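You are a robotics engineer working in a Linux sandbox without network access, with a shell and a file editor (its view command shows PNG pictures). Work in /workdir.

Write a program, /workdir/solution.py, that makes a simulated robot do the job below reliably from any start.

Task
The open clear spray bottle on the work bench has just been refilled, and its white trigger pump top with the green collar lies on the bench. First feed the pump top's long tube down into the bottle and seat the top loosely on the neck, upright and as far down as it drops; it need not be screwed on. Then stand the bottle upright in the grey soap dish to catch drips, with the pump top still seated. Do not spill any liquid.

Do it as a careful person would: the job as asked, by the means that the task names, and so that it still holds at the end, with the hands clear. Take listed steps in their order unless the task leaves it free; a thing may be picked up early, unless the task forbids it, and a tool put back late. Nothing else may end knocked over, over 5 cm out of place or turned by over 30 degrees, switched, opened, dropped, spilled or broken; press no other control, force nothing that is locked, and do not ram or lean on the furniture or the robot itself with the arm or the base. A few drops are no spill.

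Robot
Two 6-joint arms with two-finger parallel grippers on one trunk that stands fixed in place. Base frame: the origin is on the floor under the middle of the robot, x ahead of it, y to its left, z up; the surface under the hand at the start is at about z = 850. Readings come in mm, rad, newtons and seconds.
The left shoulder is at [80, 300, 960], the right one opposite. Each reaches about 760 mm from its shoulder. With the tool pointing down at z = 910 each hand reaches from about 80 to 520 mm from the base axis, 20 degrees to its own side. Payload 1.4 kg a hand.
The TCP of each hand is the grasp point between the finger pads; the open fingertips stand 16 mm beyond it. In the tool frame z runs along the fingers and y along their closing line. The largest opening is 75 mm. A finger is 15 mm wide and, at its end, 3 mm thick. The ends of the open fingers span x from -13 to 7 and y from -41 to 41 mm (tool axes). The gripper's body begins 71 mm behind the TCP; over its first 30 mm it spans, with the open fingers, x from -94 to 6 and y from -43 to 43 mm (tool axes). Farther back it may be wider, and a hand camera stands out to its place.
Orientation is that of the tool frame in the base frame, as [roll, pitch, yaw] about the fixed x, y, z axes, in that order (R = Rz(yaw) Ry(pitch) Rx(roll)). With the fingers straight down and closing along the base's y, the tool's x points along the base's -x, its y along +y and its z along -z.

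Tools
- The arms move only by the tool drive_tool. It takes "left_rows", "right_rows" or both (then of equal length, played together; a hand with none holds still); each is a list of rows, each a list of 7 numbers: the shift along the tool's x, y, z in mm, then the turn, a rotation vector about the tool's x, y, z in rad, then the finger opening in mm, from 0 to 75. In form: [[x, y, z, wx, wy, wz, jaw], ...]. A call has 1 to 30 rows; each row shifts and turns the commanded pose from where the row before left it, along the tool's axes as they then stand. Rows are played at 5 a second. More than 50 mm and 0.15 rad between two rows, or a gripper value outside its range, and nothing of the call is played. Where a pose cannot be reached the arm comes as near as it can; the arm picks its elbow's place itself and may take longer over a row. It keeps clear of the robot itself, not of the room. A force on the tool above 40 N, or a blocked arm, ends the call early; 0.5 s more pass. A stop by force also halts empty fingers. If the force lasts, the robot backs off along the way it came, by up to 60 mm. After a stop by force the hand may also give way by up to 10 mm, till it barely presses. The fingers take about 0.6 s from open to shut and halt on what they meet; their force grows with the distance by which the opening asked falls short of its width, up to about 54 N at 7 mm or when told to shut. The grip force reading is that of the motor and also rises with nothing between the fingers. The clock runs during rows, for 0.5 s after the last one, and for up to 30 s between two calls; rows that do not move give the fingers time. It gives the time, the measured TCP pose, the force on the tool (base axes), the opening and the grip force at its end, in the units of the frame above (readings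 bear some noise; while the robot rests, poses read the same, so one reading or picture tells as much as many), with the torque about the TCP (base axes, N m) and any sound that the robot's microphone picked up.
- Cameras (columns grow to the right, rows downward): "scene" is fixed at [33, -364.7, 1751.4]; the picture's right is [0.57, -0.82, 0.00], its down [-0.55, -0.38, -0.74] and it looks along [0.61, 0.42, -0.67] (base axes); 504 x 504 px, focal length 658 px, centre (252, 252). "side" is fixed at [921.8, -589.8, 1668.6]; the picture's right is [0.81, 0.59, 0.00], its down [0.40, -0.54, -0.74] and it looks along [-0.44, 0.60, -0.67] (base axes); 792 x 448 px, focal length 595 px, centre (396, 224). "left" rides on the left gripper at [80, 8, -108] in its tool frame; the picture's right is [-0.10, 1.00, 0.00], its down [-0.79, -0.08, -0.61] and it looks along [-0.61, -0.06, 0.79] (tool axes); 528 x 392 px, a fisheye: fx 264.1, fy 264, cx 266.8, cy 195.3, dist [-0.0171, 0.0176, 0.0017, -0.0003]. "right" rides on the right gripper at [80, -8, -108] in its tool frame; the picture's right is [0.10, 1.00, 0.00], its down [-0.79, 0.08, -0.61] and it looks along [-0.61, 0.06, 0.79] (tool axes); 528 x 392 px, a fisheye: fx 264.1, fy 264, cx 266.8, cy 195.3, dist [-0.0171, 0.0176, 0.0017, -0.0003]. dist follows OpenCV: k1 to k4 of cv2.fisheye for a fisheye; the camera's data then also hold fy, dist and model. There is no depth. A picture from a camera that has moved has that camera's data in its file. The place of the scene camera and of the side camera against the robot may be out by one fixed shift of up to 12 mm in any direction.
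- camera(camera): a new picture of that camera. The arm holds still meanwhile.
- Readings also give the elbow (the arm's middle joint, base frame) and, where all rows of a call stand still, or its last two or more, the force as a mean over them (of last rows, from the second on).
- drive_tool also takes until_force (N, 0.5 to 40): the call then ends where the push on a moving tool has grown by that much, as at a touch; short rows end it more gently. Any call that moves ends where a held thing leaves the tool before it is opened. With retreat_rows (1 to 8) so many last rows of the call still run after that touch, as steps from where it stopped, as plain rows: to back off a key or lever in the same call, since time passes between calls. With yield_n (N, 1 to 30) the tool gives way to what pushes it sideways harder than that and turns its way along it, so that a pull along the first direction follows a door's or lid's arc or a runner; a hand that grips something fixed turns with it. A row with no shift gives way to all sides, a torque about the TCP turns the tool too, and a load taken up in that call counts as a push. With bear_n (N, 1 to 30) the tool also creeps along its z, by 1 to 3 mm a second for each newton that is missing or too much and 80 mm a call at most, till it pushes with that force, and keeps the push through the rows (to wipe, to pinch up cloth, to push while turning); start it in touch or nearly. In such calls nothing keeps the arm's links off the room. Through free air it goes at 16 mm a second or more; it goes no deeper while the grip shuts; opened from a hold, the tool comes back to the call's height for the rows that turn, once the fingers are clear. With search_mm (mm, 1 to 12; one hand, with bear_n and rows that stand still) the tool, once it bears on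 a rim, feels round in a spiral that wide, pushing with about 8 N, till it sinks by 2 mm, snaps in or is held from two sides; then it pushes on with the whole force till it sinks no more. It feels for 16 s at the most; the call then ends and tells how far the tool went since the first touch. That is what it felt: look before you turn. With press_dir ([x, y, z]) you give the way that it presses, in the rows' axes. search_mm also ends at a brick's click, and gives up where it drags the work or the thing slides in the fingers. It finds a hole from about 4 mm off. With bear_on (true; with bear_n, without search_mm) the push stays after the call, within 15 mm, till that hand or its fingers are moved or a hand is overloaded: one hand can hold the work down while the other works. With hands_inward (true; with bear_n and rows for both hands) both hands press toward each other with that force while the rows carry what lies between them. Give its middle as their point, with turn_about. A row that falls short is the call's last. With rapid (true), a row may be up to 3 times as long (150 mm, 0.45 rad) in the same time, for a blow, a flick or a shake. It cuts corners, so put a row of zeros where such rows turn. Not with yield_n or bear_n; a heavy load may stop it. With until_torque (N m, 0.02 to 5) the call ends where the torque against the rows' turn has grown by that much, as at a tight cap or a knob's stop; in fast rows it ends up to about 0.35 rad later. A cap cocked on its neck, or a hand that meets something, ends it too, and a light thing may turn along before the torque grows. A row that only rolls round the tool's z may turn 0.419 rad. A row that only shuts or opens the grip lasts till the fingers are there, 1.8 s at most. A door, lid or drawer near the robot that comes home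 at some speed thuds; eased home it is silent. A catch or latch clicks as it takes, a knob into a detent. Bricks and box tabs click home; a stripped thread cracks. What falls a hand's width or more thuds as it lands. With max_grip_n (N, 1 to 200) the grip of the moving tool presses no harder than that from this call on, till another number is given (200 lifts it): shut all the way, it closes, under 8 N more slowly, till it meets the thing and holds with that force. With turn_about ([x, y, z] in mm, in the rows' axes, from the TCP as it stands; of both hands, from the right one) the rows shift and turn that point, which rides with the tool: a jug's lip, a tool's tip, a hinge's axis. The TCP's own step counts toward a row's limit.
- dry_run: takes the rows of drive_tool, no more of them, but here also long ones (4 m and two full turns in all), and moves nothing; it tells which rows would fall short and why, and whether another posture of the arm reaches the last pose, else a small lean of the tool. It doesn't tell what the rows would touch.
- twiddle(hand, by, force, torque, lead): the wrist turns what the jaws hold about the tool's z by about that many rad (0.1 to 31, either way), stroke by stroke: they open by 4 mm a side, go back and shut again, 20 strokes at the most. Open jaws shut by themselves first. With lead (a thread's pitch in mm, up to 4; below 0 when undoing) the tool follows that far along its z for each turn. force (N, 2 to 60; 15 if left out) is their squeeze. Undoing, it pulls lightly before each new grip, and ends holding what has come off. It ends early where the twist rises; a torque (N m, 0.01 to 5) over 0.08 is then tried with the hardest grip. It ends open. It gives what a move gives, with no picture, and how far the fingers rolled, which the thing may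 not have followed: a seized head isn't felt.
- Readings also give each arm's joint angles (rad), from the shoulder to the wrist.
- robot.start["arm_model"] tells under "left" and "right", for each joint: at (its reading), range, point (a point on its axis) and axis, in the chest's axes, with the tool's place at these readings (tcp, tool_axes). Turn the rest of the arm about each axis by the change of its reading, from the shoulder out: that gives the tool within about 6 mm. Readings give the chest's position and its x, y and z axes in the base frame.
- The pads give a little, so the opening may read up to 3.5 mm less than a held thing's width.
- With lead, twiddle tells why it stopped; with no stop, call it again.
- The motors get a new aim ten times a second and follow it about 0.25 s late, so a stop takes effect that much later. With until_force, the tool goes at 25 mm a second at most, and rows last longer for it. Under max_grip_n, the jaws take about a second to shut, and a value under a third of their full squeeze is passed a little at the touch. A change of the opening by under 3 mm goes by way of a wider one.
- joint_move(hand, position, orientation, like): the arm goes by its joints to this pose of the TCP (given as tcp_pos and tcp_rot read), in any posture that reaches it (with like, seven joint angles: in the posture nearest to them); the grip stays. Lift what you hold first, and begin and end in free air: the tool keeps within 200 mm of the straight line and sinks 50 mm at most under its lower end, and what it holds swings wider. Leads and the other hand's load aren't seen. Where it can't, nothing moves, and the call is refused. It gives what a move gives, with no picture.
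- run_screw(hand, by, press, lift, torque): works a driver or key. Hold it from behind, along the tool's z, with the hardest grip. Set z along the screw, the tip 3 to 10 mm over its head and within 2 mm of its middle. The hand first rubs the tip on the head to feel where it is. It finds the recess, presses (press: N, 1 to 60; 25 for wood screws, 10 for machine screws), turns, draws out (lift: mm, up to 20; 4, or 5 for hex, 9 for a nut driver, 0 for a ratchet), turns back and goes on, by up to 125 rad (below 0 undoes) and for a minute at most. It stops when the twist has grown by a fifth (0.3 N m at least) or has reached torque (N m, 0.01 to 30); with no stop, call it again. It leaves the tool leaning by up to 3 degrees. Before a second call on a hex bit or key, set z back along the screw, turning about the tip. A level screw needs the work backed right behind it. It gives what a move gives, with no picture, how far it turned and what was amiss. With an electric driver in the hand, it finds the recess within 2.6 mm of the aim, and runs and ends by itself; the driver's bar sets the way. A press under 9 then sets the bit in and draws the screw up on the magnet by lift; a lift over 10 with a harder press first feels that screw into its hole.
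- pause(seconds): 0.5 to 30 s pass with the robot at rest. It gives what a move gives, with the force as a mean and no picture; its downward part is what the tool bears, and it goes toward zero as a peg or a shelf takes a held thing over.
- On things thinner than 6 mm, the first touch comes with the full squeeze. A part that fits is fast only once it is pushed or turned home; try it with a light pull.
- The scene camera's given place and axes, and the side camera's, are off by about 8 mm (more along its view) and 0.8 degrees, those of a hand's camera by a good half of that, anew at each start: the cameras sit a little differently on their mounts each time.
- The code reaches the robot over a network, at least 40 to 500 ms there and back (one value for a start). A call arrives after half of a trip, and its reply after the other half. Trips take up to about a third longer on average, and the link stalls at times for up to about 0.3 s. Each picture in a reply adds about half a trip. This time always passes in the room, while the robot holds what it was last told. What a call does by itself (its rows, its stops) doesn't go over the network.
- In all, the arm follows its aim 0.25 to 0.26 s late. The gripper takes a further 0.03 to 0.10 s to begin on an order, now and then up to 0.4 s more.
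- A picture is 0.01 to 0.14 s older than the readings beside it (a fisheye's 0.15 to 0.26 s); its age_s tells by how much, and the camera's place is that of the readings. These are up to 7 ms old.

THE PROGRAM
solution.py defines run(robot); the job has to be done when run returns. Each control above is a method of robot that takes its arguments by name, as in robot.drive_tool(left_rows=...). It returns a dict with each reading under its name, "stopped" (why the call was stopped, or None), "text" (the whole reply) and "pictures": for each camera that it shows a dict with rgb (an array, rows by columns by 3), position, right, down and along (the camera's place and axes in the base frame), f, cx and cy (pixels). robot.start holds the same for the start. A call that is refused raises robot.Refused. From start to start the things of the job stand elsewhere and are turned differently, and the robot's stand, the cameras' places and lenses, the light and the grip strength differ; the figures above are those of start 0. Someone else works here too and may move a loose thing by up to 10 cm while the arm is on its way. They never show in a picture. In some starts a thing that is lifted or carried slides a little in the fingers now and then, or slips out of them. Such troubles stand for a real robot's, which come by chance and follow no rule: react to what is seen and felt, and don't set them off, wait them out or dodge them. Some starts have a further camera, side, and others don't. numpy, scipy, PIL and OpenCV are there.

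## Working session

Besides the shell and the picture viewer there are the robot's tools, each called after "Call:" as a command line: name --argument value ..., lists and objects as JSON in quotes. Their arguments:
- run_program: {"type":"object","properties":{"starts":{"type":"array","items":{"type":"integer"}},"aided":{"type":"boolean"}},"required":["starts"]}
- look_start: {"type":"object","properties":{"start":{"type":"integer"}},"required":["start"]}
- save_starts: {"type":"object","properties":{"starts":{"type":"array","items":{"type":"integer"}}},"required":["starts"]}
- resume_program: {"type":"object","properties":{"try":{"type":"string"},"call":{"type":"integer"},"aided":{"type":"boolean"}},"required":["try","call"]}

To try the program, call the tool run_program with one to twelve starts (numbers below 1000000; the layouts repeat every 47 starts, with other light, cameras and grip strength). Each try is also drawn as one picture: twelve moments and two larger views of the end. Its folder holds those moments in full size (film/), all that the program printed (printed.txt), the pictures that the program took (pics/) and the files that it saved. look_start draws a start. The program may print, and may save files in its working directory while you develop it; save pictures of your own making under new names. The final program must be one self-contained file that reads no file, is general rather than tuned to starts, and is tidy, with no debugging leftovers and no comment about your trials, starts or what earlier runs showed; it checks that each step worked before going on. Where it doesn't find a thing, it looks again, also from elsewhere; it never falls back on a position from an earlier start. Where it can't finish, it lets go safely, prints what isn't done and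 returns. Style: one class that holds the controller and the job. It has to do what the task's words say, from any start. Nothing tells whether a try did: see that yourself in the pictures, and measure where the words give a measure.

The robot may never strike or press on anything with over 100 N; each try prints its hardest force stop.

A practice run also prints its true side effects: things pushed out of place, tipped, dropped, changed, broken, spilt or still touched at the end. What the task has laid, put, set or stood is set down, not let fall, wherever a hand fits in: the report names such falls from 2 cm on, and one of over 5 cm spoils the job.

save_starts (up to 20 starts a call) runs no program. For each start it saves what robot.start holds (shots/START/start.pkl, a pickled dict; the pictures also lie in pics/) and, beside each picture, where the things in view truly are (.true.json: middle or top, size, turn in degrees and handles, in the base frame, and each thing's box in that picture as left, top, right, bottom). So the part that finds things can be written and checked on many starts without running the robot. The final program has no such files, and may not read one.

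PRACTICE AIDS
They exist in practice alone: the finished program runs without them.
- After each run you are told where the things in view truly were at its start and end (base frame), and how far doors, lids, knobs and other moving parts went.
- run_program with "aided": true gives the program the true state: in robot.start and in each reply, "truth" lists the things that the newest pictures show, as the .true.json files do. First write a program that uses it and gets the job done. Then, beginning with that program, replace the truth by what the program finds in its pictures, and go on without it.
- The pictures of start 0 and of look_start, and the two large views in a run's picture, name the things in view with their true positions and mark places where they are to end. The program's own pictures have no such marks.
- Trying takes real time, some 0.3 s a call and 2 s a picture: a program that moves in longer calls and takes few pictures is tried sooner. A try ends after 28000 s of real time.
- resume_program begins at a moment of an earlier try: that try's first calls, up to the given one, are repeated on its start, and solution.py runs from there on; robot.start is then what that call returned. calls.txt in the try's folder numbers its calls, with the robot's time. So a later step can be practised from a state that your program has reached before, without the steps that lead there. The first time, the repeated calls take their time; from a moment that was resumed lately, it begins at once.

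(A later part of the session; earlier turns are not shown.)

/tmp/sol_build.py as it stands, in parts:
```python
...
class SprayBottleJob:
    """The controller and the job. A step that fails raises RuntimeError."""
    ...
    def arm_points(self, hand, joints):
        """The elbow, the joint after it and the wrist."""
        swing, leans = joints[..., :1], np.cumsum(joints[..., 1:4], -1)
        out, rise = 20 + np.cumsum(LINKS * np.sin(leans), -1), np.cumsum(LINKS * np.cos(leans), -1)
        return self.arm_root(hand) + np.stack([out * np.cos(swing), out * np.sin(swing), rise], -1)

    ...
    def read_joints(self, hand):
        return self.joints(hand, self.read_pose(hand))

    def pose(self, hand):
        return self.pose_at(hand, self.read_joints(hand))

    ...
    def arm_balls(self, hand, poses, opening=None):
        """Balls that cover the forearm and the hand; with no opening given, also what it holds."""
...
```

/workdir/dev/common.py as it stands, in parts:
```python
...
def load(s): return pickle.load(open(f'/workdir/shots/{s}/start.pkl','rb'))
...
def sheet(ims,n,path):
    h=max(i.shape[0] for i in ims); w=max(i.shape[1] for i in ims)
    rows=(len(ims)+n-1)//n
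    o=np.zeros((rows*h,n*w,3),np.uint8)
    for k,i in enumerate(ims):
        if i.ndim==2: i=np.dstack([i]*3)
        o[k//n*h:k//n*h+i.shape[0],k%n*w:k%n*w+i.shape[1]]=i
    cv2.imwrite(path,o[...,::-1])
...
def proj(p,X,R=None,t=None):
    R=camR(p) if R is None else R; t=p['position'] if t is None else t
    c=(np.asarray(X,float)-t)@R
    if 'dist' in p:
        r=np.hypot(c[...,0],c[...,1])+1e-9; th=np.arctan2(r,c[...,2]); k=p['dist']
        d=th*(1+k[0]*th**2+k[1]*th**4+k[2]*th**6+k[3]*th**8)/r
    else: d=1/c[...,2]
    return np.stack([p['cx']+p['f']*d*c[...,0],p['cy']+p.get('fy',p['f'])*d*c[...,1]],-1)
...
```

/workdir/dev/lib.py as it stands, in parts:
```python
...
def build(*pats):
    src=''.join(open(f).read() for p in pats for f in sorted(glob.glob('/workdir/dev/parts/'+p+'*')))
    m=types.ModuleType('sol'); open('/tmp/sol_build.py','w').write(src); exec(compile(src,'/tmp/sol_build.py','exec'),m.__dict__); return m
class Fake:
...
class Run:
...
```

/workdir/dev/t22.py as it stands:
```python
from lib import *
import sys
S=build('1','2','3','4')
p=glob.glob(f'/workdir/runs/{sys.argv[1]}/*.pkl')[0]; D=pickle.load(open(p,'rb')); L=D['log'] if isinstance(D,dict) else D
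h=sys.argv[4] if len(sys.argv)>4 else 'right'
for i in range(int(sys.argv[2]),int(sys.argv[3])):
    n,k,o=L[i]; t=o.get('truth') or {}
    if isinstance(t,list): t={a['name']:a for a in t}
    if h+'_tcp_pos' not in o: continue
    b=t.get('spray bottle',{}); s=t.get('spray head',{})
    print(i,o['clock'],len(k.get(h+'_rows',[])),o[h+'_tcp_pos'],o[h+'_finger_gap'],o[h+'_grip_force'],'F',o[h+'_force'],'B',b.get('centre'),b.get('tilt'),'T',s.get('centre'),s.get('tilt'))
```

```bash
cd /workdir/dev; cat lib.py; cut -c1-170 ../runs/024_start26/dbg.txt | sed -n '18,200p' | grep -v "^[0-9]* confirm \|map_clutter"; cat ../runs/024_start26/printed.txt | sort | uniq -c
```

```text
from common import *
import types
def build(*pats):
    src=''.join(open(f).read() for p in pats for f in sorted(glob.glob('/workdir/dev/parts/'+p+'*')))
    m=types.ModuleType('sol'); open('/tmp/sol_build.py','w').write(src); exec(compile(src,'/tmp/sol_build.py','exec'),m.__dict__); return m
class Fake:
    def __init__(s,start): s.start=start
    class Refused(Exception): pass
def replay(S,name,ncal=18):
    """job object calibrated from the log, and all hand views with truth and tool poses"""
    L=runlog(name); f=Fake(L[0][2]); j=S.SprayBottleJob(f); V=[]; t={a['name']:a for a in L[0][2].get('truth') or []}
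    for i,(n,k,o) in enumerate(L):
        if 'right_tcp_pos' in o: j.reading=o
        fresh={a['name']:a for a in o.get('truth') or []}; t={**t,**fresh}
        if n=='camera' and k['camera'] in('left','right'):
            f.camera=lambda camera,o=o:o
            v=j.look(k['camera']); v.update(i=i,t=t,fresh=fresh,reading=j.reading); V.append(v)
    c=f'/tmp/cal_{name}.pkl'
    if not os.path.exists(c):
        j.calibrate(V[:ncal]); pickle.dump((j.joint_error,j.base_error,j.mount_error,j.unblocked,[v['pose'] for v in V[:ncal]]),open(c,'wb'))
    j.joint_error,j.base_error,j.mount_error,j.unblocked,P=pickle.load(open(c,'rb'))
    for n,v in enumerate(V):
        v['pose']=P[n] if n<len(P) else j.camera_pose(v); j.reading=v['reading']; v['tools']={h:j.pose(h) for h in('left','right')}
    return j,V
def tpose(t,name):
    a=t[name]; T=np.eye(4); T[:3,:3]=Rot.from_euler('z',a['yaw'],True).as_matrix(); T[:3,3]=a['centre'][:2]+[a['foot_top_z'][0]]; return T
def ttop(t):
    p,R=toppose(t); T=np.eye(4); T[:3,:3]=R; T[:3,3]=p+R@[4,0,-3.5]; return T
def rect(v,T,ax,ar,br,s,grid=10,off=(0,0,0)):
    return rectify(v,T[:3,3]+T[:3,:3]@off,T[:3,ax[0]],T[:3,ax[1]],ar,br,s,v['pose'][:3,:3],v['pose'][:3,3],grid)
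def draw(j,v,items,s=1):
    im=cv2.resize(v['rgb'],None,fx=s,fy=s,interpolation=cv2.INTER_CUBIC)
    for parts,T in items:
        if T is None: continue
        for p in parts:
            for u in j.outline(p,v,T)[1]: cv2.circle(im,tuple(np.int32((u+.5)*s)),0 if s<2 else 1,(255,0,0),-1)
    return np.ascontiguousarray(im[::-1,::-1])
def err(j,T,G,sym=False):
    if T is None: return None
    d=T[:3,3]-G[:3,3]; r=np.degrees(j.turn_of(np.linalg.inv(G)@T))
    if sym: r=np.array([0,0,(j.heading_of(T[:3,0])-j.heading_of(G[:3,0])+90)%180-90])
    return ' '.join('%5.1f'%x for x in np.r_[d,r[2:] if sym else r])
def tr(t): return {'bottle':tpose(t,'spray bottle'),'dish':tpose(t,'soap dish'),'top':ttop(t)}
class Run:
    def __init__(s,S,name):
        s.dir=sorted(glob.glob(f'/workdir/runs/*{name}'))[-1]; s.__dict__.update(pickle.load(open(s.dir+'/dev.pkl','rb')))
        s.j=S.SprayBottleJob(Fake(s.log[0][2])); s.j.__dict__.update(s.state)
    def view(s,i):
        v=dict(s.views[i]); v['rgb']=cv2.imdecode(v['rgb'],1)
        s.j.reading=[o for n,k,o in s.log[:i+1] if 'right_tcp_pos' in o][-1]; o={'left':'right','right':'left'}[v['hand']]
        v.setdefault('other_arm',s.j.arm_balls(o,s.j.pose(o))[:7]); return v
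    def show(s,i,half=None,z=1,centre=None,tint=False):
        v=s.view(i); F={}
        for f in s.fits:
            if i in f[2] and (f[1] not in F or f[-1]>F[f[1]][-1]): F[f[1]]=f
        if tint: m=s.j.maps(v); v['rgb']=np.dstack([np.uint8(np.clip(80+m['tint']*1200,0,255)*(.4+.6*m['free']))]*3)
        SH=s.j.fit.__globals__['SHAPES']
        im=draw(s.j,v,[(SH[k],f[5]) for k,f in F.items()],z)
        if half:
            u=(np.array([527,391])-s.j.project(v,centre if centre is not None else list(F.values())[-1][5][:3,3]))*z
            im=cv2.getRectSubPix(im,(int(2*half*z),int(2*half*z)),tuple(map(float,u)))
        return label(im,i)
76 settle [-0.3  0.7  1.6] 0.4
78 check_hold [  2.9  -0.2 -13.2] [ -0.2   4.3 -11.1] err 2.3 0.9 -2.9 / 1 0 -1 tip [-0.6 -3.2 11.2] q 0.55 0.37 0.46 0.35 0.46 0.31 0.36 0.37 0.27 0.35 0.28 0.31 0.29
85 check_hold [  2.5  -0.2 -12.8] [-0.3  4.6 -9.5] err 2.8 -0.9 -1.9 / 1 0 1 tip [  1.   -2.3 -23.7] q 0.55 0.55 0.49 0.38 0.48 0.30 0.35 0.28 0.23 0.30 0.29 0.33 0.28
88 check_hold [  2.3  -0.5 -12.3] [-0.4  4.5 -9.7] err 2.9 -0.2 -2.7 / 0 0 0  q 0.62
93 check_hold [  1.4   0.  -11.9] [  0.1   8.3 -14.7] err 3.8 2.4 -1.4 / 1 0 -5  q 0.61
99 sight_neck [3.5 2.8 0. ] est [  3.3  -4.6 257.9] TRUE bottle [ 597. -120.  850.] tilt 0 top-b [  2.4  -3.8 258.1] tilt 7
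102 sight_neck [-0.5  1.1  0. ] est [  7.8  -3.9 257.8] TRUE bottle [ 597. -120.  850.] tilt 0 top-b [  7.   -3.5 257.9] tilt 7
105 sight_neck [0. 0. 0.] est [  7.6  -2.2 258.7] TRUE bottle [ 597. -120.  850.] tilt 0 top-b [  6.7  -1.3 258.7] tilt 7
108 seat_collar 222.4 TRUE bottle [ 596. -119.  850.] tilt 0 top-b [  0.5   0.9 233.2] tilt 1
111 release TRUE bottle [ 596. -119.  850.] tilt 0 top-b [  0.3  -0.3 233.1] tilt 0
111 advance False t=129.6
122 locate bottle True [ 597.8 -119.8  851.4] err 1.8 -0.8 1.4 / -3 q 0.76
122 locate dish True [607.7  95.8 848.8] err 0.7 0.8 -1.2 / -1 q 0.85
126 locate_top True [ 596.6 -119.3 1081.5] err 0.3 -0.1 -1.6 / -1 1 -0 depth 224.9 q 0.63 0.62 0.62 0.62 0.71 0.72 0.63 0.63 0.62 0.62 0.65 0.63 0.71 0.71
142 pick bottle left gap 39.8 [169.4   0.6 -35.7] [ 14.4   2.2 161.5] err 2.7 0.3 2.6 / -3
143    !! None ['the left forearm leant on something, up to 6 N']
147 lift 15.0 err 3.1 -0.2 4.1 / -4
149 check_hold [177.9  -1.  -36.3] [ 10.4   2.4 160.2] err 3.7 -1.8 -4.3 / -5  q 0.42 0.44 0.33 0.26
150    !! None ['left hand out of reach, approached as far as the arm can: row 1 (row 1: the arm would meet the other arm; short by 9.0 mm and 0.07 rad)']
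153    !! None ['left hand out of reach, approached as far as the arm can: row 2 (row 2: the arm would meet the other arm; short by 5.0 mm and 0.0 rad)']
155    !! None ['left hand out of reach, approached as far as the arm can: row 2 (row 2: the arm would meet the other arm; short by 6.0 mm and 0.0 rad)']
157    !! None ['left hand out of reach, approached as far as the arm can: row 1 (row 1: the arm would meet the other arm; short by 4.0 mm and 0.0 rad)']
159    !! None ['left hand out of reach, approached as far as the arm can: row 1 (row 1: the arm would meet the other arm; short by 3.0 mm and 0.0 rad)']
160 settle [  0.4  -1.7 -35.2] 0.6
160 lift 42.0 err 3.1 -1.3 -4.7 / -5
162 check_hold [176.3  -2.2 -35.7] [  9.9   3.  158.4] err 3.2 -2.6 -3.0 / -7  q 0.43 0.37 0.30 0.30
164 lift 42.0 err 7.8 33.7 71.7 / -13
166 check_hold!FAILED [230.4  -8.5 -25.8] [ 10.9   1.3 158.7] err 15.3 15.2 20.1 / -13  q 0.18 0.18 0.27 0.49
166 carry_bottle!FAILED err 15.3 15.2 20.1 / -13 TRUE bottle [606.  53. 846.] tilt 9 top-b [  5.1  17.6 239.3] tilt 10 in dish [ 72.4 -38.7  -4. ] -174
166 advance!FAILED FAILED t=193.8
178 release TRUE bottle [606.  34. 850.] tilt 0 top-b [  1.   -0.6 233. ] tilt 0
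178 recover!FAILED False
189 locate bottle True [610.9  32.5 852.6] err 4.9 -1.5 2.6 / -0 q 0.73
189 locate dish True [621.5 131.2 848.4] err 1.5 -2.8 -1.6 / -3 q 0.67
193 locate_top True [ 603.1   33.5 1082.1] err -3.9 0.1 -0.9 / -1 -0 -3 depth 224.7 q 0.45 0.49 0.61 0.48 0.77 0.77 0.60 0.48 0.47 0.49 0.63 0.48 0.76 0.74
209 pick bottle left gap 41.7 [170.5   0.9  -6.4] [  0.2  -0.4 143.9] err 10.7 -2.9 4.0 / -6
213 lift 42.0 err 10.6 -2.1 5.4 / -6
215 check_hold [172.7  -1.6 -11.7] [  5.1   2.6 146.2] err 5.0 -1.1 2.8 / -3  q 0.63
217 lift 42.0 err 4.7 -1.0 3.9 / -6
219 check_hold [173.7  -0.4 -15.4] [  8.    2.2 149. ] err 2.8 2.2 2.7 / -3  q 0.67
220 carry_bottle err 5.5 -1.3 2.5 / -4 TRUE bottle [616. 133. 891.] tilt 1 top-b [ -0.4   0.6 234.8] tilt 1 in dish [-0.4 -4.1 41. ] -179
226 settle [ 1.   0.3 -2.8] 0.2
227 lower 3.5 TRUE bottle [621. 138. 859.] tilt 1 top-b [ -2.5  -0.6 234. ] tilt 1 in dish [-3.5  2.2  9. ] -171
230 release TRUE bottle [623. 138. 859.] tilt 0 top-b [  0.1  -1.1 234. ] tilt 0 in dish [-2.8  4.1  9. ] -171
230 advance False t=278.5
241 locate bottle True [623.2 136.8 859. ] err 0.2 -1.2 -0.0 / -2 q 0.80
241 locate dish True [622.8 137.7 848.4] err 2.8 3.7 -1.6 / -3 q 0.69
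245 locate_top True [ 623.1  137.5 1091.4] err 0.1 0.6 -1.7 / 0 0 -2 depth 222.6 q 0.62 0.62 0.65 0.63 0.78 0.77 0.72 0.61 0.62 0.63 0.66 0.62 0.78 0.77
245 advance True t=298.2
      1 advance: the bottle has slid down in the fingers
      1 recover: the fingers did not close on the bottle
```

```bash
cd /workdir/dev; cat > t32.py <<'E'
from lib import *
import sys
np.set_printoptions(suppress=True,precision=0,linewidth=200)
S=build('1','2','3','4')
R=Run(S,sys.argv[1]); j=R.j
for i in map(int,sys.argv[2:]):
    j.reading=[o for n,k,o in R.log[:i+1] if 'right_tcp_pos' in o][-1]
    B={h:j.arm_balls(h,j.pose(h)) for h in S.SIDE}
    D=S.cdist(B['left'][:,:3],B['right'][:,:3])-B['left'][:,3:]-B['right'][:,3]
    a,b=np.unravel_index(D.argmin(),D.shape)
    print(i,'gap %.0f'%D.min(),a,b,B['left'][a],B['right'][b])
    for h in S.SIDE:
        P=j.pose(h); print('  ',h,P[:3,3],'z',P[:3,2]*100,'x',P[:3,0]*100,'pts',j.arm_points(h,j.read_joints(h)).ravel(),'elbow',j.reading[h+'_elbow'],np.degrees(j.read_joints(h)))
E
python3 t32.py 024_start26 127 142 143 144 147 150 160; python3 t32.py 024_start36 127 128 129 130 153 204 228; ls ../runs/024_start26 ../runs/024_start26/film; sed -n '140,152p' ../runs/024_start26/calls.txt | cut -c1-150
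```

```text
127 gap 190 23 21 [ 447.  -48. 1156.   13.] [ 431. -262. 1193.   15.]
   left [ 479.  -21. 1145.] z [ 65. -60. -47.] x [-34.  32. -88.] pts [ 140.  244. 1212.  335.  107. 1296.  388.   69. 1261.] elbow [139.8, 243.7, 1211.9] [-35.  17.  53.  48.  -8.   4.]
   right [ 462. -292. 1089.] z [ 44.  59. -68.] x [-40. -54. -74.] pts [ 128. -313. 1219.  362. -359. 1304.  396. -366. 1239.] elbow [128.1, -313.1, 1219.0] [-11.  11.  60.  81.  41. -55.]
142 gap 121 9 15 [ 503. -124. 1079.   26.] [ 435. -263. 1085.    8.]
   left [ 604. -120. 1026.] z [ 97. -16.  17.] x [ 17.  -3. -98.] pts [ 223.  132. 1115.  386.  -37. 1024.  437.  -88. 1040.] elbow [223.0, 132.1, 1115.1] [-46.  54.  57. -34.  35.   8.]
   right [ 463. -292. 1089.] z [ 44.  59. -68.] x [-40. -54. -74.] pts [ 128. -313. 1219.  361. -360. 1304.  396. -366. 1239.] elbow [128.1, -313.1, 1219.0] [-11.  11.  60.  81.  41. -55.]
143 gap 67 6 22 [ 439.  -86. 1040.   42.] [ 423. -107. 1153.    8.]
   left [ 607. -117. 1026.] z [ 97. -15.  17.] x [ 17.  -3. -98.] pts [ 224.  134. 1116.  389.  -34. 1024.  439.  -86. 1040.] elbow [224.0, 134.1, 1114.9] [-45.  54.  57. -33.  35.   8.]
   right [ 392.  -82. 1158.] z [ 55.  47. -69.] x [-53. -45. -72.] pts [  88. -282. 1224.  267. -167. 1360.  314. -137. 1311.] elbow [88.0, -282.1, 1223.9] [33.  3. 54. 74.  5. -6.]
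144 gap 66 6 22 [ 440.  -85. 1041.   42.] [ 423. -107. 1154.    8.]
   left [ 607. -115. 1027.] z [ 97. -15.  18.] x [ 18.  -3. -98.] pts [ 224.  134. 1116.  389.  -33. 1025.  440.  -85. 1041.] elbow [223.9, 134.2, 1116.0] [-45.  54.  57. -34.  35.   8.]
   right [ 392.  -82. 1158.] z [ 55.  47. -69.] x [-53. -45. -72.] pts [  88. -282. 1224.  267. -167. 1360.  314. -137. 1312.] elbow [88.0, -282.1, 1223.9] [33.  3. 54. 74.  5. -6.]
147 gap 58 6 22 [ 440.  -85. 1049.   42.] [ 423. -107. 1154.    8.]
   left [ 608. -115. 1036.] z [ 97. -15.  18.] x [ 18.  -3. -98.] pts [ 222.  136. 1118.  389.  -33. 1033.  440.  -85. 1049.] elbow [223.1, 135.9, 1117.9] [-45.  53.  57. -32.  35.   8.]
   right [ 392.  -81. 1159.] z [ 55.  47. -69.] x [-53. -45. -72.] pts [  88. -282. 1224.  266. -167. 1360.  313. -137. 1312.] elbow [88.0, -282.1, 1223.9] [33.  3. 54. 74.  5. -6.]
150 gap 58 6 22 [ 440.  -85. 1050.   42.] [ 423. -107. 1154.    8.]
   left [ 608. -115. 1036.] z [ 97. -15.  18.] x [ 18.  -3. -98.] pts [ 222.  136. 1118.  389.  -33. 1033.  440.  -85. 1050.] elbow [223.1, 135.9, 1117.9] [-45.  53.  57. -32.  35.   8.]
   right [ 392.  -81. 1159.] z [ 55.  47. -69.] x [-53. -45. -72.] pts [  88. -282. 1224.  266. -167. 1360.  313. -137. 1312.] elbow [88.0, -282.1, 1223.9] [33.  3. 54. 74.  5. -6.]
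160 gap 56 6 22 [ 441.  -86. 1053.   42.] [ 423. -107. 1155.    8.]
   left [ 609. -116. 1039.] z [ 97. -15.  17.] x [ 17.  -2. -98.] pts [ 223.  136. 1118.  390.  -34. 1037.  441.  -86. 1053.] elbow [222.0, 136.0, 1119.0] [-45.  53.  56. -31.  35.   8.]
   right [ 392.  -81. 1160.] z [ 55.  47. -69.] x [-52. -45. -72.] pts [  88. -282. 1224.  266. -168. 1361.  313. -137. 1312.] elbow [88.0, -282.1, 1223.9] [33.  3. 54. 74.  5. -6.]
127 gap 95 6 15 [ 405. -114. 1043.   42.] [ 376. -255. 1051.    8.]
   left [ 584. -139. 1021.] z [ 98. -14.  16.] x [ 16.  -3. -99.] pts [ 209.  122. 1117.  359.  -59. 1024.  405. -114. 1043.] elbow [208.9, 121.9, 1117.0] [-50.  54.  58. -36.  41.   8.]
   right [ 397. -289. 1054.] z [ 61.  56. -56.] x [-41. -38. -83.] pts [  14. -288. 1215.  256. -353. 1245.  303. -366. 1189.] elbow [14.0, -288.1, 1215.2] [-15. -15.  98.  55.  44. -41.]
128 gap 60 6 22 [ 405. -113. 1043.   42.] [ 417. -147. 1147.    8.]
   left [ 584. -139. 1021.] z [ 98. -14.  16.] x [ 16.  -3. -99.] pts [ 209.  122. 1117.  359.  -58. 1024.  405. -113. 1043.] elbow [208.9, 121.9, 1117.0] [-50.  54.  58. -36.  41.   8.]
   right [ 387. -120. 1151.] z [ 64.  50. -59.] x [-46. -36. -81.] pts [  32. -314. 1219.  234. -213. 1331.  290. -185. 1290.] elbow [32.1, -313.9, 1219.0] [ 27. -11.  75.  60.   9.  -6.]
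129 gap 59 6 22 [ 405. -113. 1044.   42.] [ 417. -147. 1147.    8.]
   left [ 584. -139. 1024.] z [ 98. -14.  17.] x [ 16.  -3. -99.] pts [ 209.  122. 1117.  360.  -58. 1025.  405. -113. 1044.] elbow [208.9, 121.9, 1117.0] [-50.  53.  58. -36.  41.   8.]
   right [ 387. -120. 1151.] z [ 64.  50. -59.] x [-46. -36. -81.] pts [  32. -314. 1219.  234. -213. 1331.  290. -185. 1291.] elbow [32.1, -313.9, 1219.0] [ 27. -11.  75.  60.   9.  -6.]
130 gap 59 6 22 [ 406. -113. 1044.   42.] [ 417. -147. 1148.    8.]
   left [ 584. -139. 1024.] z [ 98. -14.  17.] x [ 16.  -3. -99.] pts [ 209.  122. 1117.  360.  -58. 1025.  406. -113. 1044.] elbow [208.9, 121.9, 1117.0] [-50.  53.  58. -36.  41.   8.]
   right [ 387. -120. 1151.] z [ 64.  50. -59.] x [-46. -36. -81.] pts [  32. -314. 1219.  234. -213. 1331.  290. -185. 1291.] elbow [32.1, -313.9, 1219.0] [ 26. -11.  75.  60.   9.  -6.]
153 gap 59 6 22 [ 405. -113. 1045.   42.] [ 417. -146. 1148.    8.]
   left [ 584. -139. 1024.] z [ 98. -14.  17.] x [ 16.  -3. -99.] pts [ 209.  122. 1118.  359.  -58. 1026.  405. -113. 1045.] elbow [208.9, 121.9, 1117.0] [-50.  53.  58. -36.  41.   8.]
   right [ 387. -120. 1152.] z [ 64.  50. -59.] x [-46. -36. -81.] pts [  33. -314. 1219.  234. -213. 1332.  290. -185. 1291.] elbow [32.1, -313.9, 1219.0] [ 27. -11.  75.  60.   9.  -6.]
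204 gap 61 6 15 [ 410.  -82. 1044.   42.] [ 369.  -85. 1148.    8.]
   left [ 581. -139. 1023.] z [ 93. -32.  16.] x [ 15.  -6. -99.] pts [ 207.  139. 1135.  362.  -29. 1028.  410.  -82. 1044.] elbow [207.1, 139.1, 1135.0] [-48.  49.  67. -38.  28.   5.]
   right [ 388. -120. 1151.] z [ 64.  50. -59.] x [-46. -36. -81.] pts [  33. -314. 1219.  235. -213. 1331.  291. -186. 1291.] elbow [33.1, -313.0, 1218.9] [ 26. -11.  75.  60.   9.  -6.]
228 gap 202 4 15 [ 416.  155. 1087.   42.] [ 369.  -84. 1150.    8.]
   left [ 707.  115. 1069.] z [98.  3. 18.] x [ 18.  -1. -98.] pts [ 241.  227. 1158.  459.  137. 1069.  526.  110. 1087.] elbow [241.1, 225.9, 1158.0] [-22.  41.  69. -34.  23.   4.]
   right [ 388. -120. 1153.] z [ 64.  50. -58.] x [-46. -36. -81.] pts [  32. -314. 1219.  234. -213. 1333.  290. -186. 1292.] elbow [32.9, -314.0, 1219.0] [ 26. -11.  74.  60.   9.  -6.]
../runs/024_start26:
calls.txt
dbg.txt
dev.pkl
film
film.png
pics
printed.txt
solution.py

../runs/024_start26/film:
00_0s.png
01_19s.png
02_42s.png
03_62s.png
04_85s.png
05_102s.png
06_130s.png
07_156s.png
08_185s.png
09_222s.png
10_263s.png
11_305s.png
140 164.8 s drive_tool
141 165.8 s drive_tool
142 169.2 s drive_tool
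143 171.6 s drive_tool
144 173.3 s drive_tool
145 174.9 s drive_tool
146 176.2 s drive_tool
147 177.6 s drive_tool
148 177.7 s camera
149 177.8 s camera
150 178.8 s drive_tool
151 179.6 s joint_move
152 180.6 s drive_tool
```

View /workdir/runs/024_start26/film/08_185s.png

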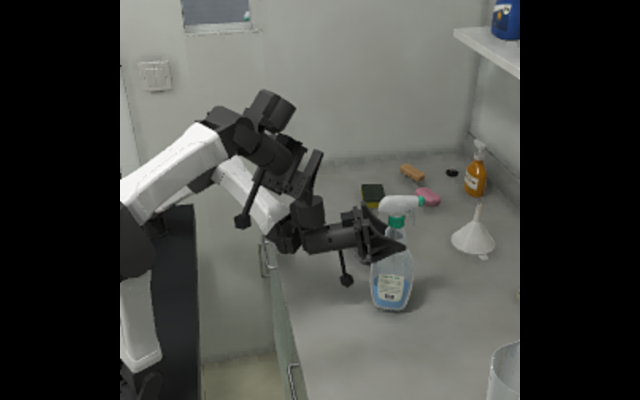

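```bash
cd /workdir; ls runs/024_start26/pics | sed -n '78,100p'
```

```text
076_left.png
077_right.json
077_right.png
083_left.json
083_left.png
084_right.json
084_right.png
090_left.json
090_left.png
091_right.json
091_right.png
098_left.json
098_left.png
099_right.json
099_right.png
102_left.json
102_left.png
103_right.json
103_right.png
108_left.json
108_left.png
109_right.json
109_right.png
```

```bash
cd /workdir/dev; cat common.py | head -60; ls ../shots | head -3; ls ../shots/26 ../shots/26/pics; cat ../shots/26/pics/000_side.json; ls ../runs/024_start26/pics | grep -c scene;  ls ../runs/024_start26/pics | head
```

```text
import pickle, json, glob, os, numpy as np, cv2
def starts(): return sorted(int(os.path.basename(p)) for p in glob.glob('/workdir/shots/*') if os.path.exists(p+'/start.pkl'))
def load(s): return pickle.load(open(f'/workdir/shots/{s}/start.pkl','rb'))
def truth(s,cam='scene'): return {t['name']:t for t in json.load(open(f'/workdir/shots/{s}/pics/000_{cam}.true.json'))['things']}
def sheet(ims,n,path):
    h=max(i.shape[0] for i in ims); w=max(i.shape[1] for i in ims)
    rows=(len(ims)+n-1)//n
    o=np.zeros((rows*h,n*w,3),np.uint8)
    for k,i in enumerate(ims):
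        if i.ndim==2: i=np.dstack([i]*3)
        o[k//n*h:k//n*h+i.shape[0],k%n*w:k%n*w+i.shape[1]]=i
    cv2.imwrite(path,o[...,::-1])
def runlog(name):
    p=glob.glob(f'/workdir/runs/{name}*/log.pkl'); return pickle.load(open(sorted(p)[-1],'rb'))
def pics(log): return [(i,c,p) for i,(n,k,o) in enumerate(log) for c,p in o.get('pictures',{}).items()]
def label(im,t):
    im=np.ascontiguousarray(im).copy(); cv2.putText(im,str(t),(5,20),0,0.6,(255,255,0),2); return im
from scipy.spatial.transform import Rotation as Rot
from scipy.optimize import least_squares
def camR(p): 
    return Rot.from_matrix(np.array([p['right'],p['down'],p['along']]).T).as_matrix()
def proj(p,X,R=None,t=None):
    R=camR(p) if R is None else R; t=p['position'] if t is None else t
    c=(np.asarray(X,float)-t)@R
    if 'dist' in p:
        r=np.hypot(c[...,0],c[...,1])+1e-9; th=np.arctan2(r,c[...,2]); k=p['dist']
        d=th*(1+k[0]*th**2+k[1]*th**4+k[2]*th**6+k[3]*th**8)/r
    else: d=1/c[...,2]
    return np.stack([p['cx']+p['f']*d*c[...,0],p['cy']+p.get('fy',p['f'])*d*c[...,1]],-1)
def rectify(p,o,a,b,ar,br,s,R=None,t=None,grid=10):
    A,B=np.meshgrid(np.arange(ar[0],ar[1],1/s),np.arange(br[1],br[0],-1/s))
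    u=proj(p,np.asarray(o)+A[...,None]*np.asarray(a)+B[...,None]*np.asarray(b),R,t).astype(np.float32)
    im=cv2.remap(p['rgb'],u[...,0],u[...,1],cv2.INTER_CUBIC)
    if grid:
        for x in range(int(np.ceil(ar[0]/grid))*grid,ar[1],grid):
            cv2.putText(im,str(x),(int((x-ar[0])*s)-8,10),0,0.3,(255,0,0))
            for y in range(int(np.ceil(br[0]/grid))*grid,br[1],grid):
                cv2.circle(im,(int((x-ar[0])*s),int((br[1]-y)*s)),1,(255,0,0),-1)
        for y in range(int(np.ceil(br[0]/grid))*grid,br[1],grid): cv2.putText(im,str(y),(0,int((br[1]-y)*s)+3),0,0.3,(255,0,0))
    return im
def fk(m,q,full=False):
    R=np.eye(3); t=np.zeros(3); ax=[];pt=[]
    for j in (0,1,3,4,5,6):
        a=np.array(m['axis'][j]); a/=np.linalg.norm(a); p=np.array(m['point'][j])+[0,0,960]
        ax.append(R@a); pt.append(R@p+t)
        Rj=Rot.from_rotvec(a*(q[j]-m['at'][j])).as_matrix()
        t=t+R@(p-Rj@p); R=R@Rj
    P=R@(np.array(m['tcp'])+[0,0,960])+t; RR=R@np.array(m['tool_axes']).T
    return (P,RR,np.array(ax),np.array(pt)) if full else (P,RR)
def toppose(t):
    x = np.array(t['spray nozzle']['axis']); y = np.array(t['trigger']['axis'])
    loc=np.array([[0,0,0],[40.6,0,120.3],[29.9,0,112.2],[47.6,0,120.3]])
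    w=np.array([t['spray head']['centre'],t['spray nozzle']['pivot'],t['trigger']['pivot'],t['spray nozzle']['centre']])
    R=Rot.align_vectors(np.vstack([w-w.mean(0),100*x,100*y]),np.vstack([loc-loc.mean(0),[100,0,0],[0,100,0]]))[0].as_matrix()
    return w.mean(0)+R@([-4,0,83]-loc.mean(0)),R
def tcp(o,h): return np.array(o[h+'_tcp_pos']),Rot.from_euler('xyz',o[h+'_tcp_rot']).as_matrix()
np.set_printoptions(suppress=True,linewidth=200,precision=2)
from PIL import Image
0
1
10
../shots/26:
pics
start.pkl

../shots/26/pics:
000_left.json
000_left.png
000_left.true.json
000_right.json
000_right.png
000_right.true.json
000_scene.json
000_scene.png
000_scene.true.json
000_side.json
000_side.png
000_side.true.json
{"position": [107.6, -1796.3, 2168.6], "right": [0.9816, -0.1909, 0.0], "down": [-0.0977, -0.5027, -0.8589], "along": [0.1639, 0.8431, -0.5121], "f": 615.4, "cx": 396.0, "cy": 224.0, "age_s": 0.098}2
000_left.json
000_left.png
000_right.json
000_right.png
000_scene.json
000_scene.png
000_side.json
000_side.png
003_left.json
003_left.png
```

```bash
cd /workdir/dev; cat > t33.py <<'E'
from lib import *
import sys
S=build('1','2','3','4')
ims=[]
def over(p,B,z,half,c):
    im=cv2.resize(p['rgb'],None,fx=z,fy=z,interpolation=cv2.INTER_CUBIC)
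    im=np.uint8(255*(im/255.)**0.6)
    for b in B:
        u=proj(p,b[:3]); d=b[:3]-p['position']; s=np.cross(d,[0,0,1.]); s/=np.linalg.norm(s)
        r=np.linalg.norm(proj(p,b[:3]+s*b[3])-u)
        cv2.circle(im,tuple(np.int32((u+.5)*z)),int(r*z),(255,0,0),1)
    u=(proj(p,c)+.5)*z
    return cv2.getRectSubPix(im,(half*2,half*2),tuple(map(float,u)))
R=Run(S,'024_start26'); j=R.j
p=json.load(open(R.dir+'/pics/000_scene.json')); p['position']=np.array(p['position'])
p['rgb']=cv2.resize(np.array(Image.open(R.dir+'/film/08_185s.png').convert('RGB'))[:,120:520],(504,504),interpolation=cv2.INTER_CUBIC)
j.reading=[o for n,k,o in R.log[:157] if 'right_tcp_pos' in o][-1]
B=np.vstack([j.arm_balls(h,j.pose(h)) for h in S.SIDE])
ims.append(over(p,B,2,280,j.arm_points('left',j.read_joints('left'))[2]+[0,0,60]))
for st,cam,h in ((0,'side','right'),(0,'side','left'),(26,'scene','right')):
    s=load(st); j=S.SprayBottleJob(Fake(s)); p=dict(s['pictures'][cam]); p['position']=np.array(p['position'])
    ims.append(over(p,j.arm_balls(h,j.pose(h)),2.5 if h=='left' else 1.5,280,j.arm_points(h,j.read_joints(h))[2]))
sheet(ims,2,'/tmp/a.png')
E
python3 t33.py
```

```text
(no output)
```

View /tmp/a.png

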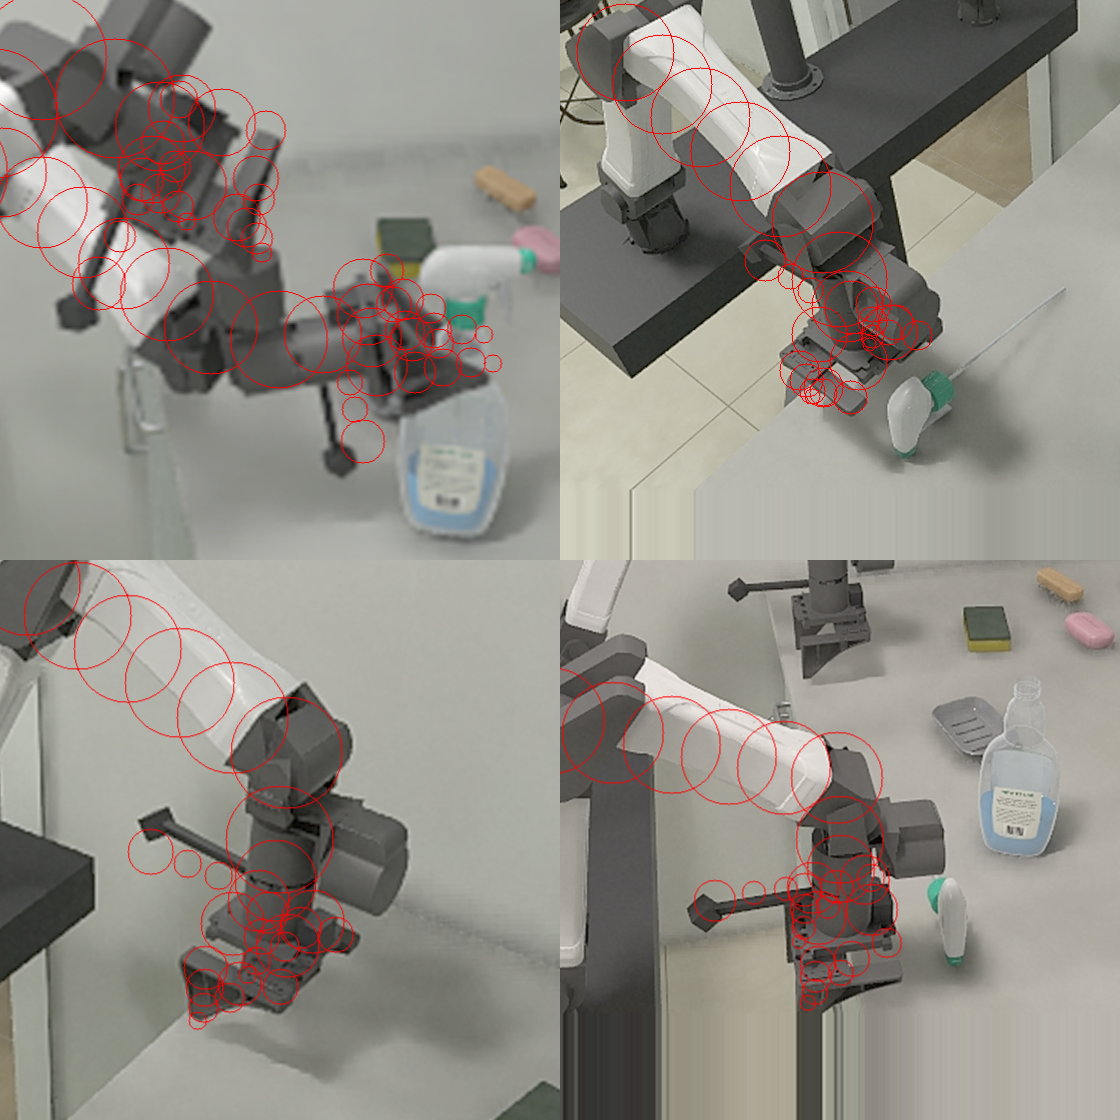

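```bash
cd /workdir/dev; python3 t22.py 024_start26 141 180 left | cut -c1-190; for s in 28 31 32; do echo == $s; cat ../runs/024_start$s/printed.txt; done
```

```text
141 165.8 2 [606.0, -119.1, 1025.6] 75.0 0.1 F [3.1, -3.1, -1.0] B [596.0, -119.0, 969.0] 0 T [596.0, -119.0, 1003.0] 0
142 169.2 2 [605.5, -119.4, 1025.6] 39.8 15.2 F [1.5, -1.7, 0.0] B [596.0, -119.0, 969.0] 0 T [597.0, -119.0, 1004.0] 0
143 171.6 0 [608.1, -115.7, 1025.7] 39.8 14.5 F [1.7, -1.0, -0.4] B [600.0, -114.0, 969.0] 0 T [600.0, -114.0, 1003.0] 0
144 173.3 6 [608.9, -114.6, 1027.1] 39.8 14.7 F [2.5, -1.8, -1.8] B [600.0, -114.0, 969.0] 0 T [600.0, -114.0, 1004.0] 0
145 174.9 5 [609.9, -113.9, 1030.2] 39.8 14.9 F [-0.3, -0.5, -4.1] B [600.0, -114.0, 972.0] 1 T [600.0, -114.0, 1006.0] 1
146 176.2 4 [609.6, -113.7, 1034.9] 39.8 14.7 F [0.4, -0.9, -3.3] B [600.0, -114.0, 977.0] 0 T [600.0, -114.0, 1011.0] 0
147 177.6 4 [609.1, -114.4, 1036.2] 39.8 14.6 F [3.2, -2.0, -3.3] B [600.0, -114.0, 978.0] 0 T [600.0, -114.0, 1012.0] 0
150 178.8 12 [609.1, -114.4, 1036.3] 39.8 13.9 F [1.9, -2.7, -3.5] B [600.0, -114.0, 978.0] 0 T [600.0, -114.0, 1012.0] 0
151 179.6 0 [609.8, -113.9, 1036.7] 39.8 14.4 F [0.4, -2.0, -2.1] B [600.0, -114.0, 979.0] 0 T [600.0, -114.0, 1013.0] 0
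152 180.6 2 [609.9, -113.0, 1037.2] 39.8 14.1 F [1.4, -2.0, -2.4] B [600.0, -114.0, 979.0] 0 T [600.0, -114.0, 1013.0] 0
153 181.5 8 [610.5, -113.8, 1037.7] 39.8 14.3 F [0.0, -1.6, -4.2] B [600.0, -115.0, 979.0] 0 T [601.0, -115.0, 1014.0] 0
154 182.3 0 [610.4, -114.0, 1037.9] 39.8 15.0 F [1.7, -2.0, -2.0] B [600.0, -115.0, 980.0] 0 T [601.0, -115.0, 1015.0] 0
155 183.3 8 [610.8, -113.5, 1038.6] 39.8 14.7 F [4.3, -3.9, -5.8] B [600.0, -114.0, 980.0] 0 T [601.0, -114.0, 1014.0] 0
156 184.0 0 [610.8, -113.8, 1038.5] 39.8 14.0 F [0.1, 0.1, -1.9] B [601.0, -115.0, 981.0] 0 T [601.0, -115.0, 1015.0] 0
157 184.8 8 [610.7, -113.8, 1039.0] 39.8 14.2 F [1.5, -2.3, -3.9] B [601.0, -114.0, 981.0] 0 T [601.0, -115.0, 1015.0] 0
158 185.6 0 [610.8, -113.8, 1038.6] 39.8 15.0 F [-2.5, 2.4, -2.3] B [601.0, -114.0, 981.0] 0 T [601.0, -115.0, 1015.0] 0
159 186.3 8 [610.5, -114.4, 1039.1] 39.8 14.8 F [-0.1, -1.2, -3.8] B [601.0, -114.0, 981.0] 0 T [601.0, -115.0, 1015.0] 0
160 187.1 0 [610.3, -114.7, 1038.8] 39.8 14.3 F [-0.8, 2.2, -3.5] B [601.0, -114.0, 981.0] 0 T [601.0, -115.0, 1015.0] 0
163 192.3 20 [608.9, 83.8, 1094.7] 33.3 14.9 F [-1.9, -1.1, 0.7] B [606.0, 53.0, 972.0] 9 T [608.0, 58.0, 1006.0] 9
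164 193.8 5 [608.2, 83.3, 1096.1] 33.3 15.1 F [-2.9, 0.0, -3.2] B [606.0, 53.0, 972.0] 9 T [608.0, 58.0, 1007.0] 9
167 196.3 7 [605.8, 82.6, 1094.9] 33.3 15.2 F [-1.0, -1.1, 0.9] B [607.0, 52.0, 972.0] 9 T [608.0, 57.0, 1006.0] 9
168 197.4 3 [605.4, 82.1, 1094.7] 33.3 15.2 F [-2.5, 0.5, 0.8] B [607.0, 52.0, 972.0] 9 T [608.0, 57.0, 1006.0] 9
169 198.6 2 [605.5, 82.3, 1094.7] 50.3 0.3 F [-1.7, 0.4, -0.1] B [610.0, 34.0, 970.0] 2 T [611.0, 33.0, 1004.0] 2
170 201.6 12 [609.1, 68.7, 1053.2] 50.3 0.1 F [-3.1, 0.9, 2.4] B [609.0, 29.0, 970.0] 2 T [610.0, 27.0, 1005.0] 2
171 202.8 3 [609.2, 64.2, 1028.0] 50.3 0.0 F [-7.0, 1.9, 3.3] B [611.0, 25.0, 971.0] 5 T [613.0, 22.0, 1005.0] 5
172 203.8 2 [609.1, 64.9, 1026.2] 50.3 0.3 F [3.7, 0.1, -2.6] B [612.0, 35.0, 970.0] 3 T [614.0, 36.0, 1004.0] 3
173 204.8 2 [608.8, 64.8, 1031.2] 50.3 0.2 F [2.5, -0.9, -2.2] B [612.0, 36.0, 970.0] 3 T [614.0, 36.0, 1004.0] 3
174 205.7 2 [609.2, 65.3, 1035.1] 50.3 0.8 F [2.0, 0.0, -1.7] B [612.0, 36.0, 970.0] 3 T [614.0, 36.0, 1004.0] 3
175 209.5 2 [610.0, 66.2, 1037.8] 0.0 0.0 F [-1.0, 0.6, -0.9] B [620.0, 30.0, 971.0] 7 T [624.0, 28.0, 1006.0] 7
176 210.7 3 [609.6, 65.4, 1037.4] 0.0 0.1 F [0.7, 0.9, -0.3] B [620.0, 30.0, 971.0] 7 T [624.0, 28.0, 1006.0] 7
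177 212.0 2 [609.8, 65.7, 1037.8] 75.0 0.1 F [-0.9, -0.2, 0.5] B [607.0, 33.0, 969.0] 1 T [608.0, 33.0, 1004.0] 1
178 214.2 8 [577.2, 124.4, 1015.5] 75.0 0.0 F [4.0, 0.0, -2.1] B [606.0, 34.0, 969.0] 0 T [607.0, 33.0, 1003.0] 0
179 218.8 20 [326.1, 354.3, 1120.4] 75.0 0.0 F [1.7, -0.5, -3.0] B [606.0, 34.0, 969.0] 0 T [607.0, 33.0, 1003.0] 0
== 28
advance: the bottle has slid down in the fingers
== 31
advance: the bottle has slid down in the fingers
advance: the bottle has slid down in the fingers
== 32
advance: the bottle has slid down in the fingers
advance: the fingers did not close on the top
advance: the top has turned too far in the fingers
advance: the bottle does not come down in the dish
```

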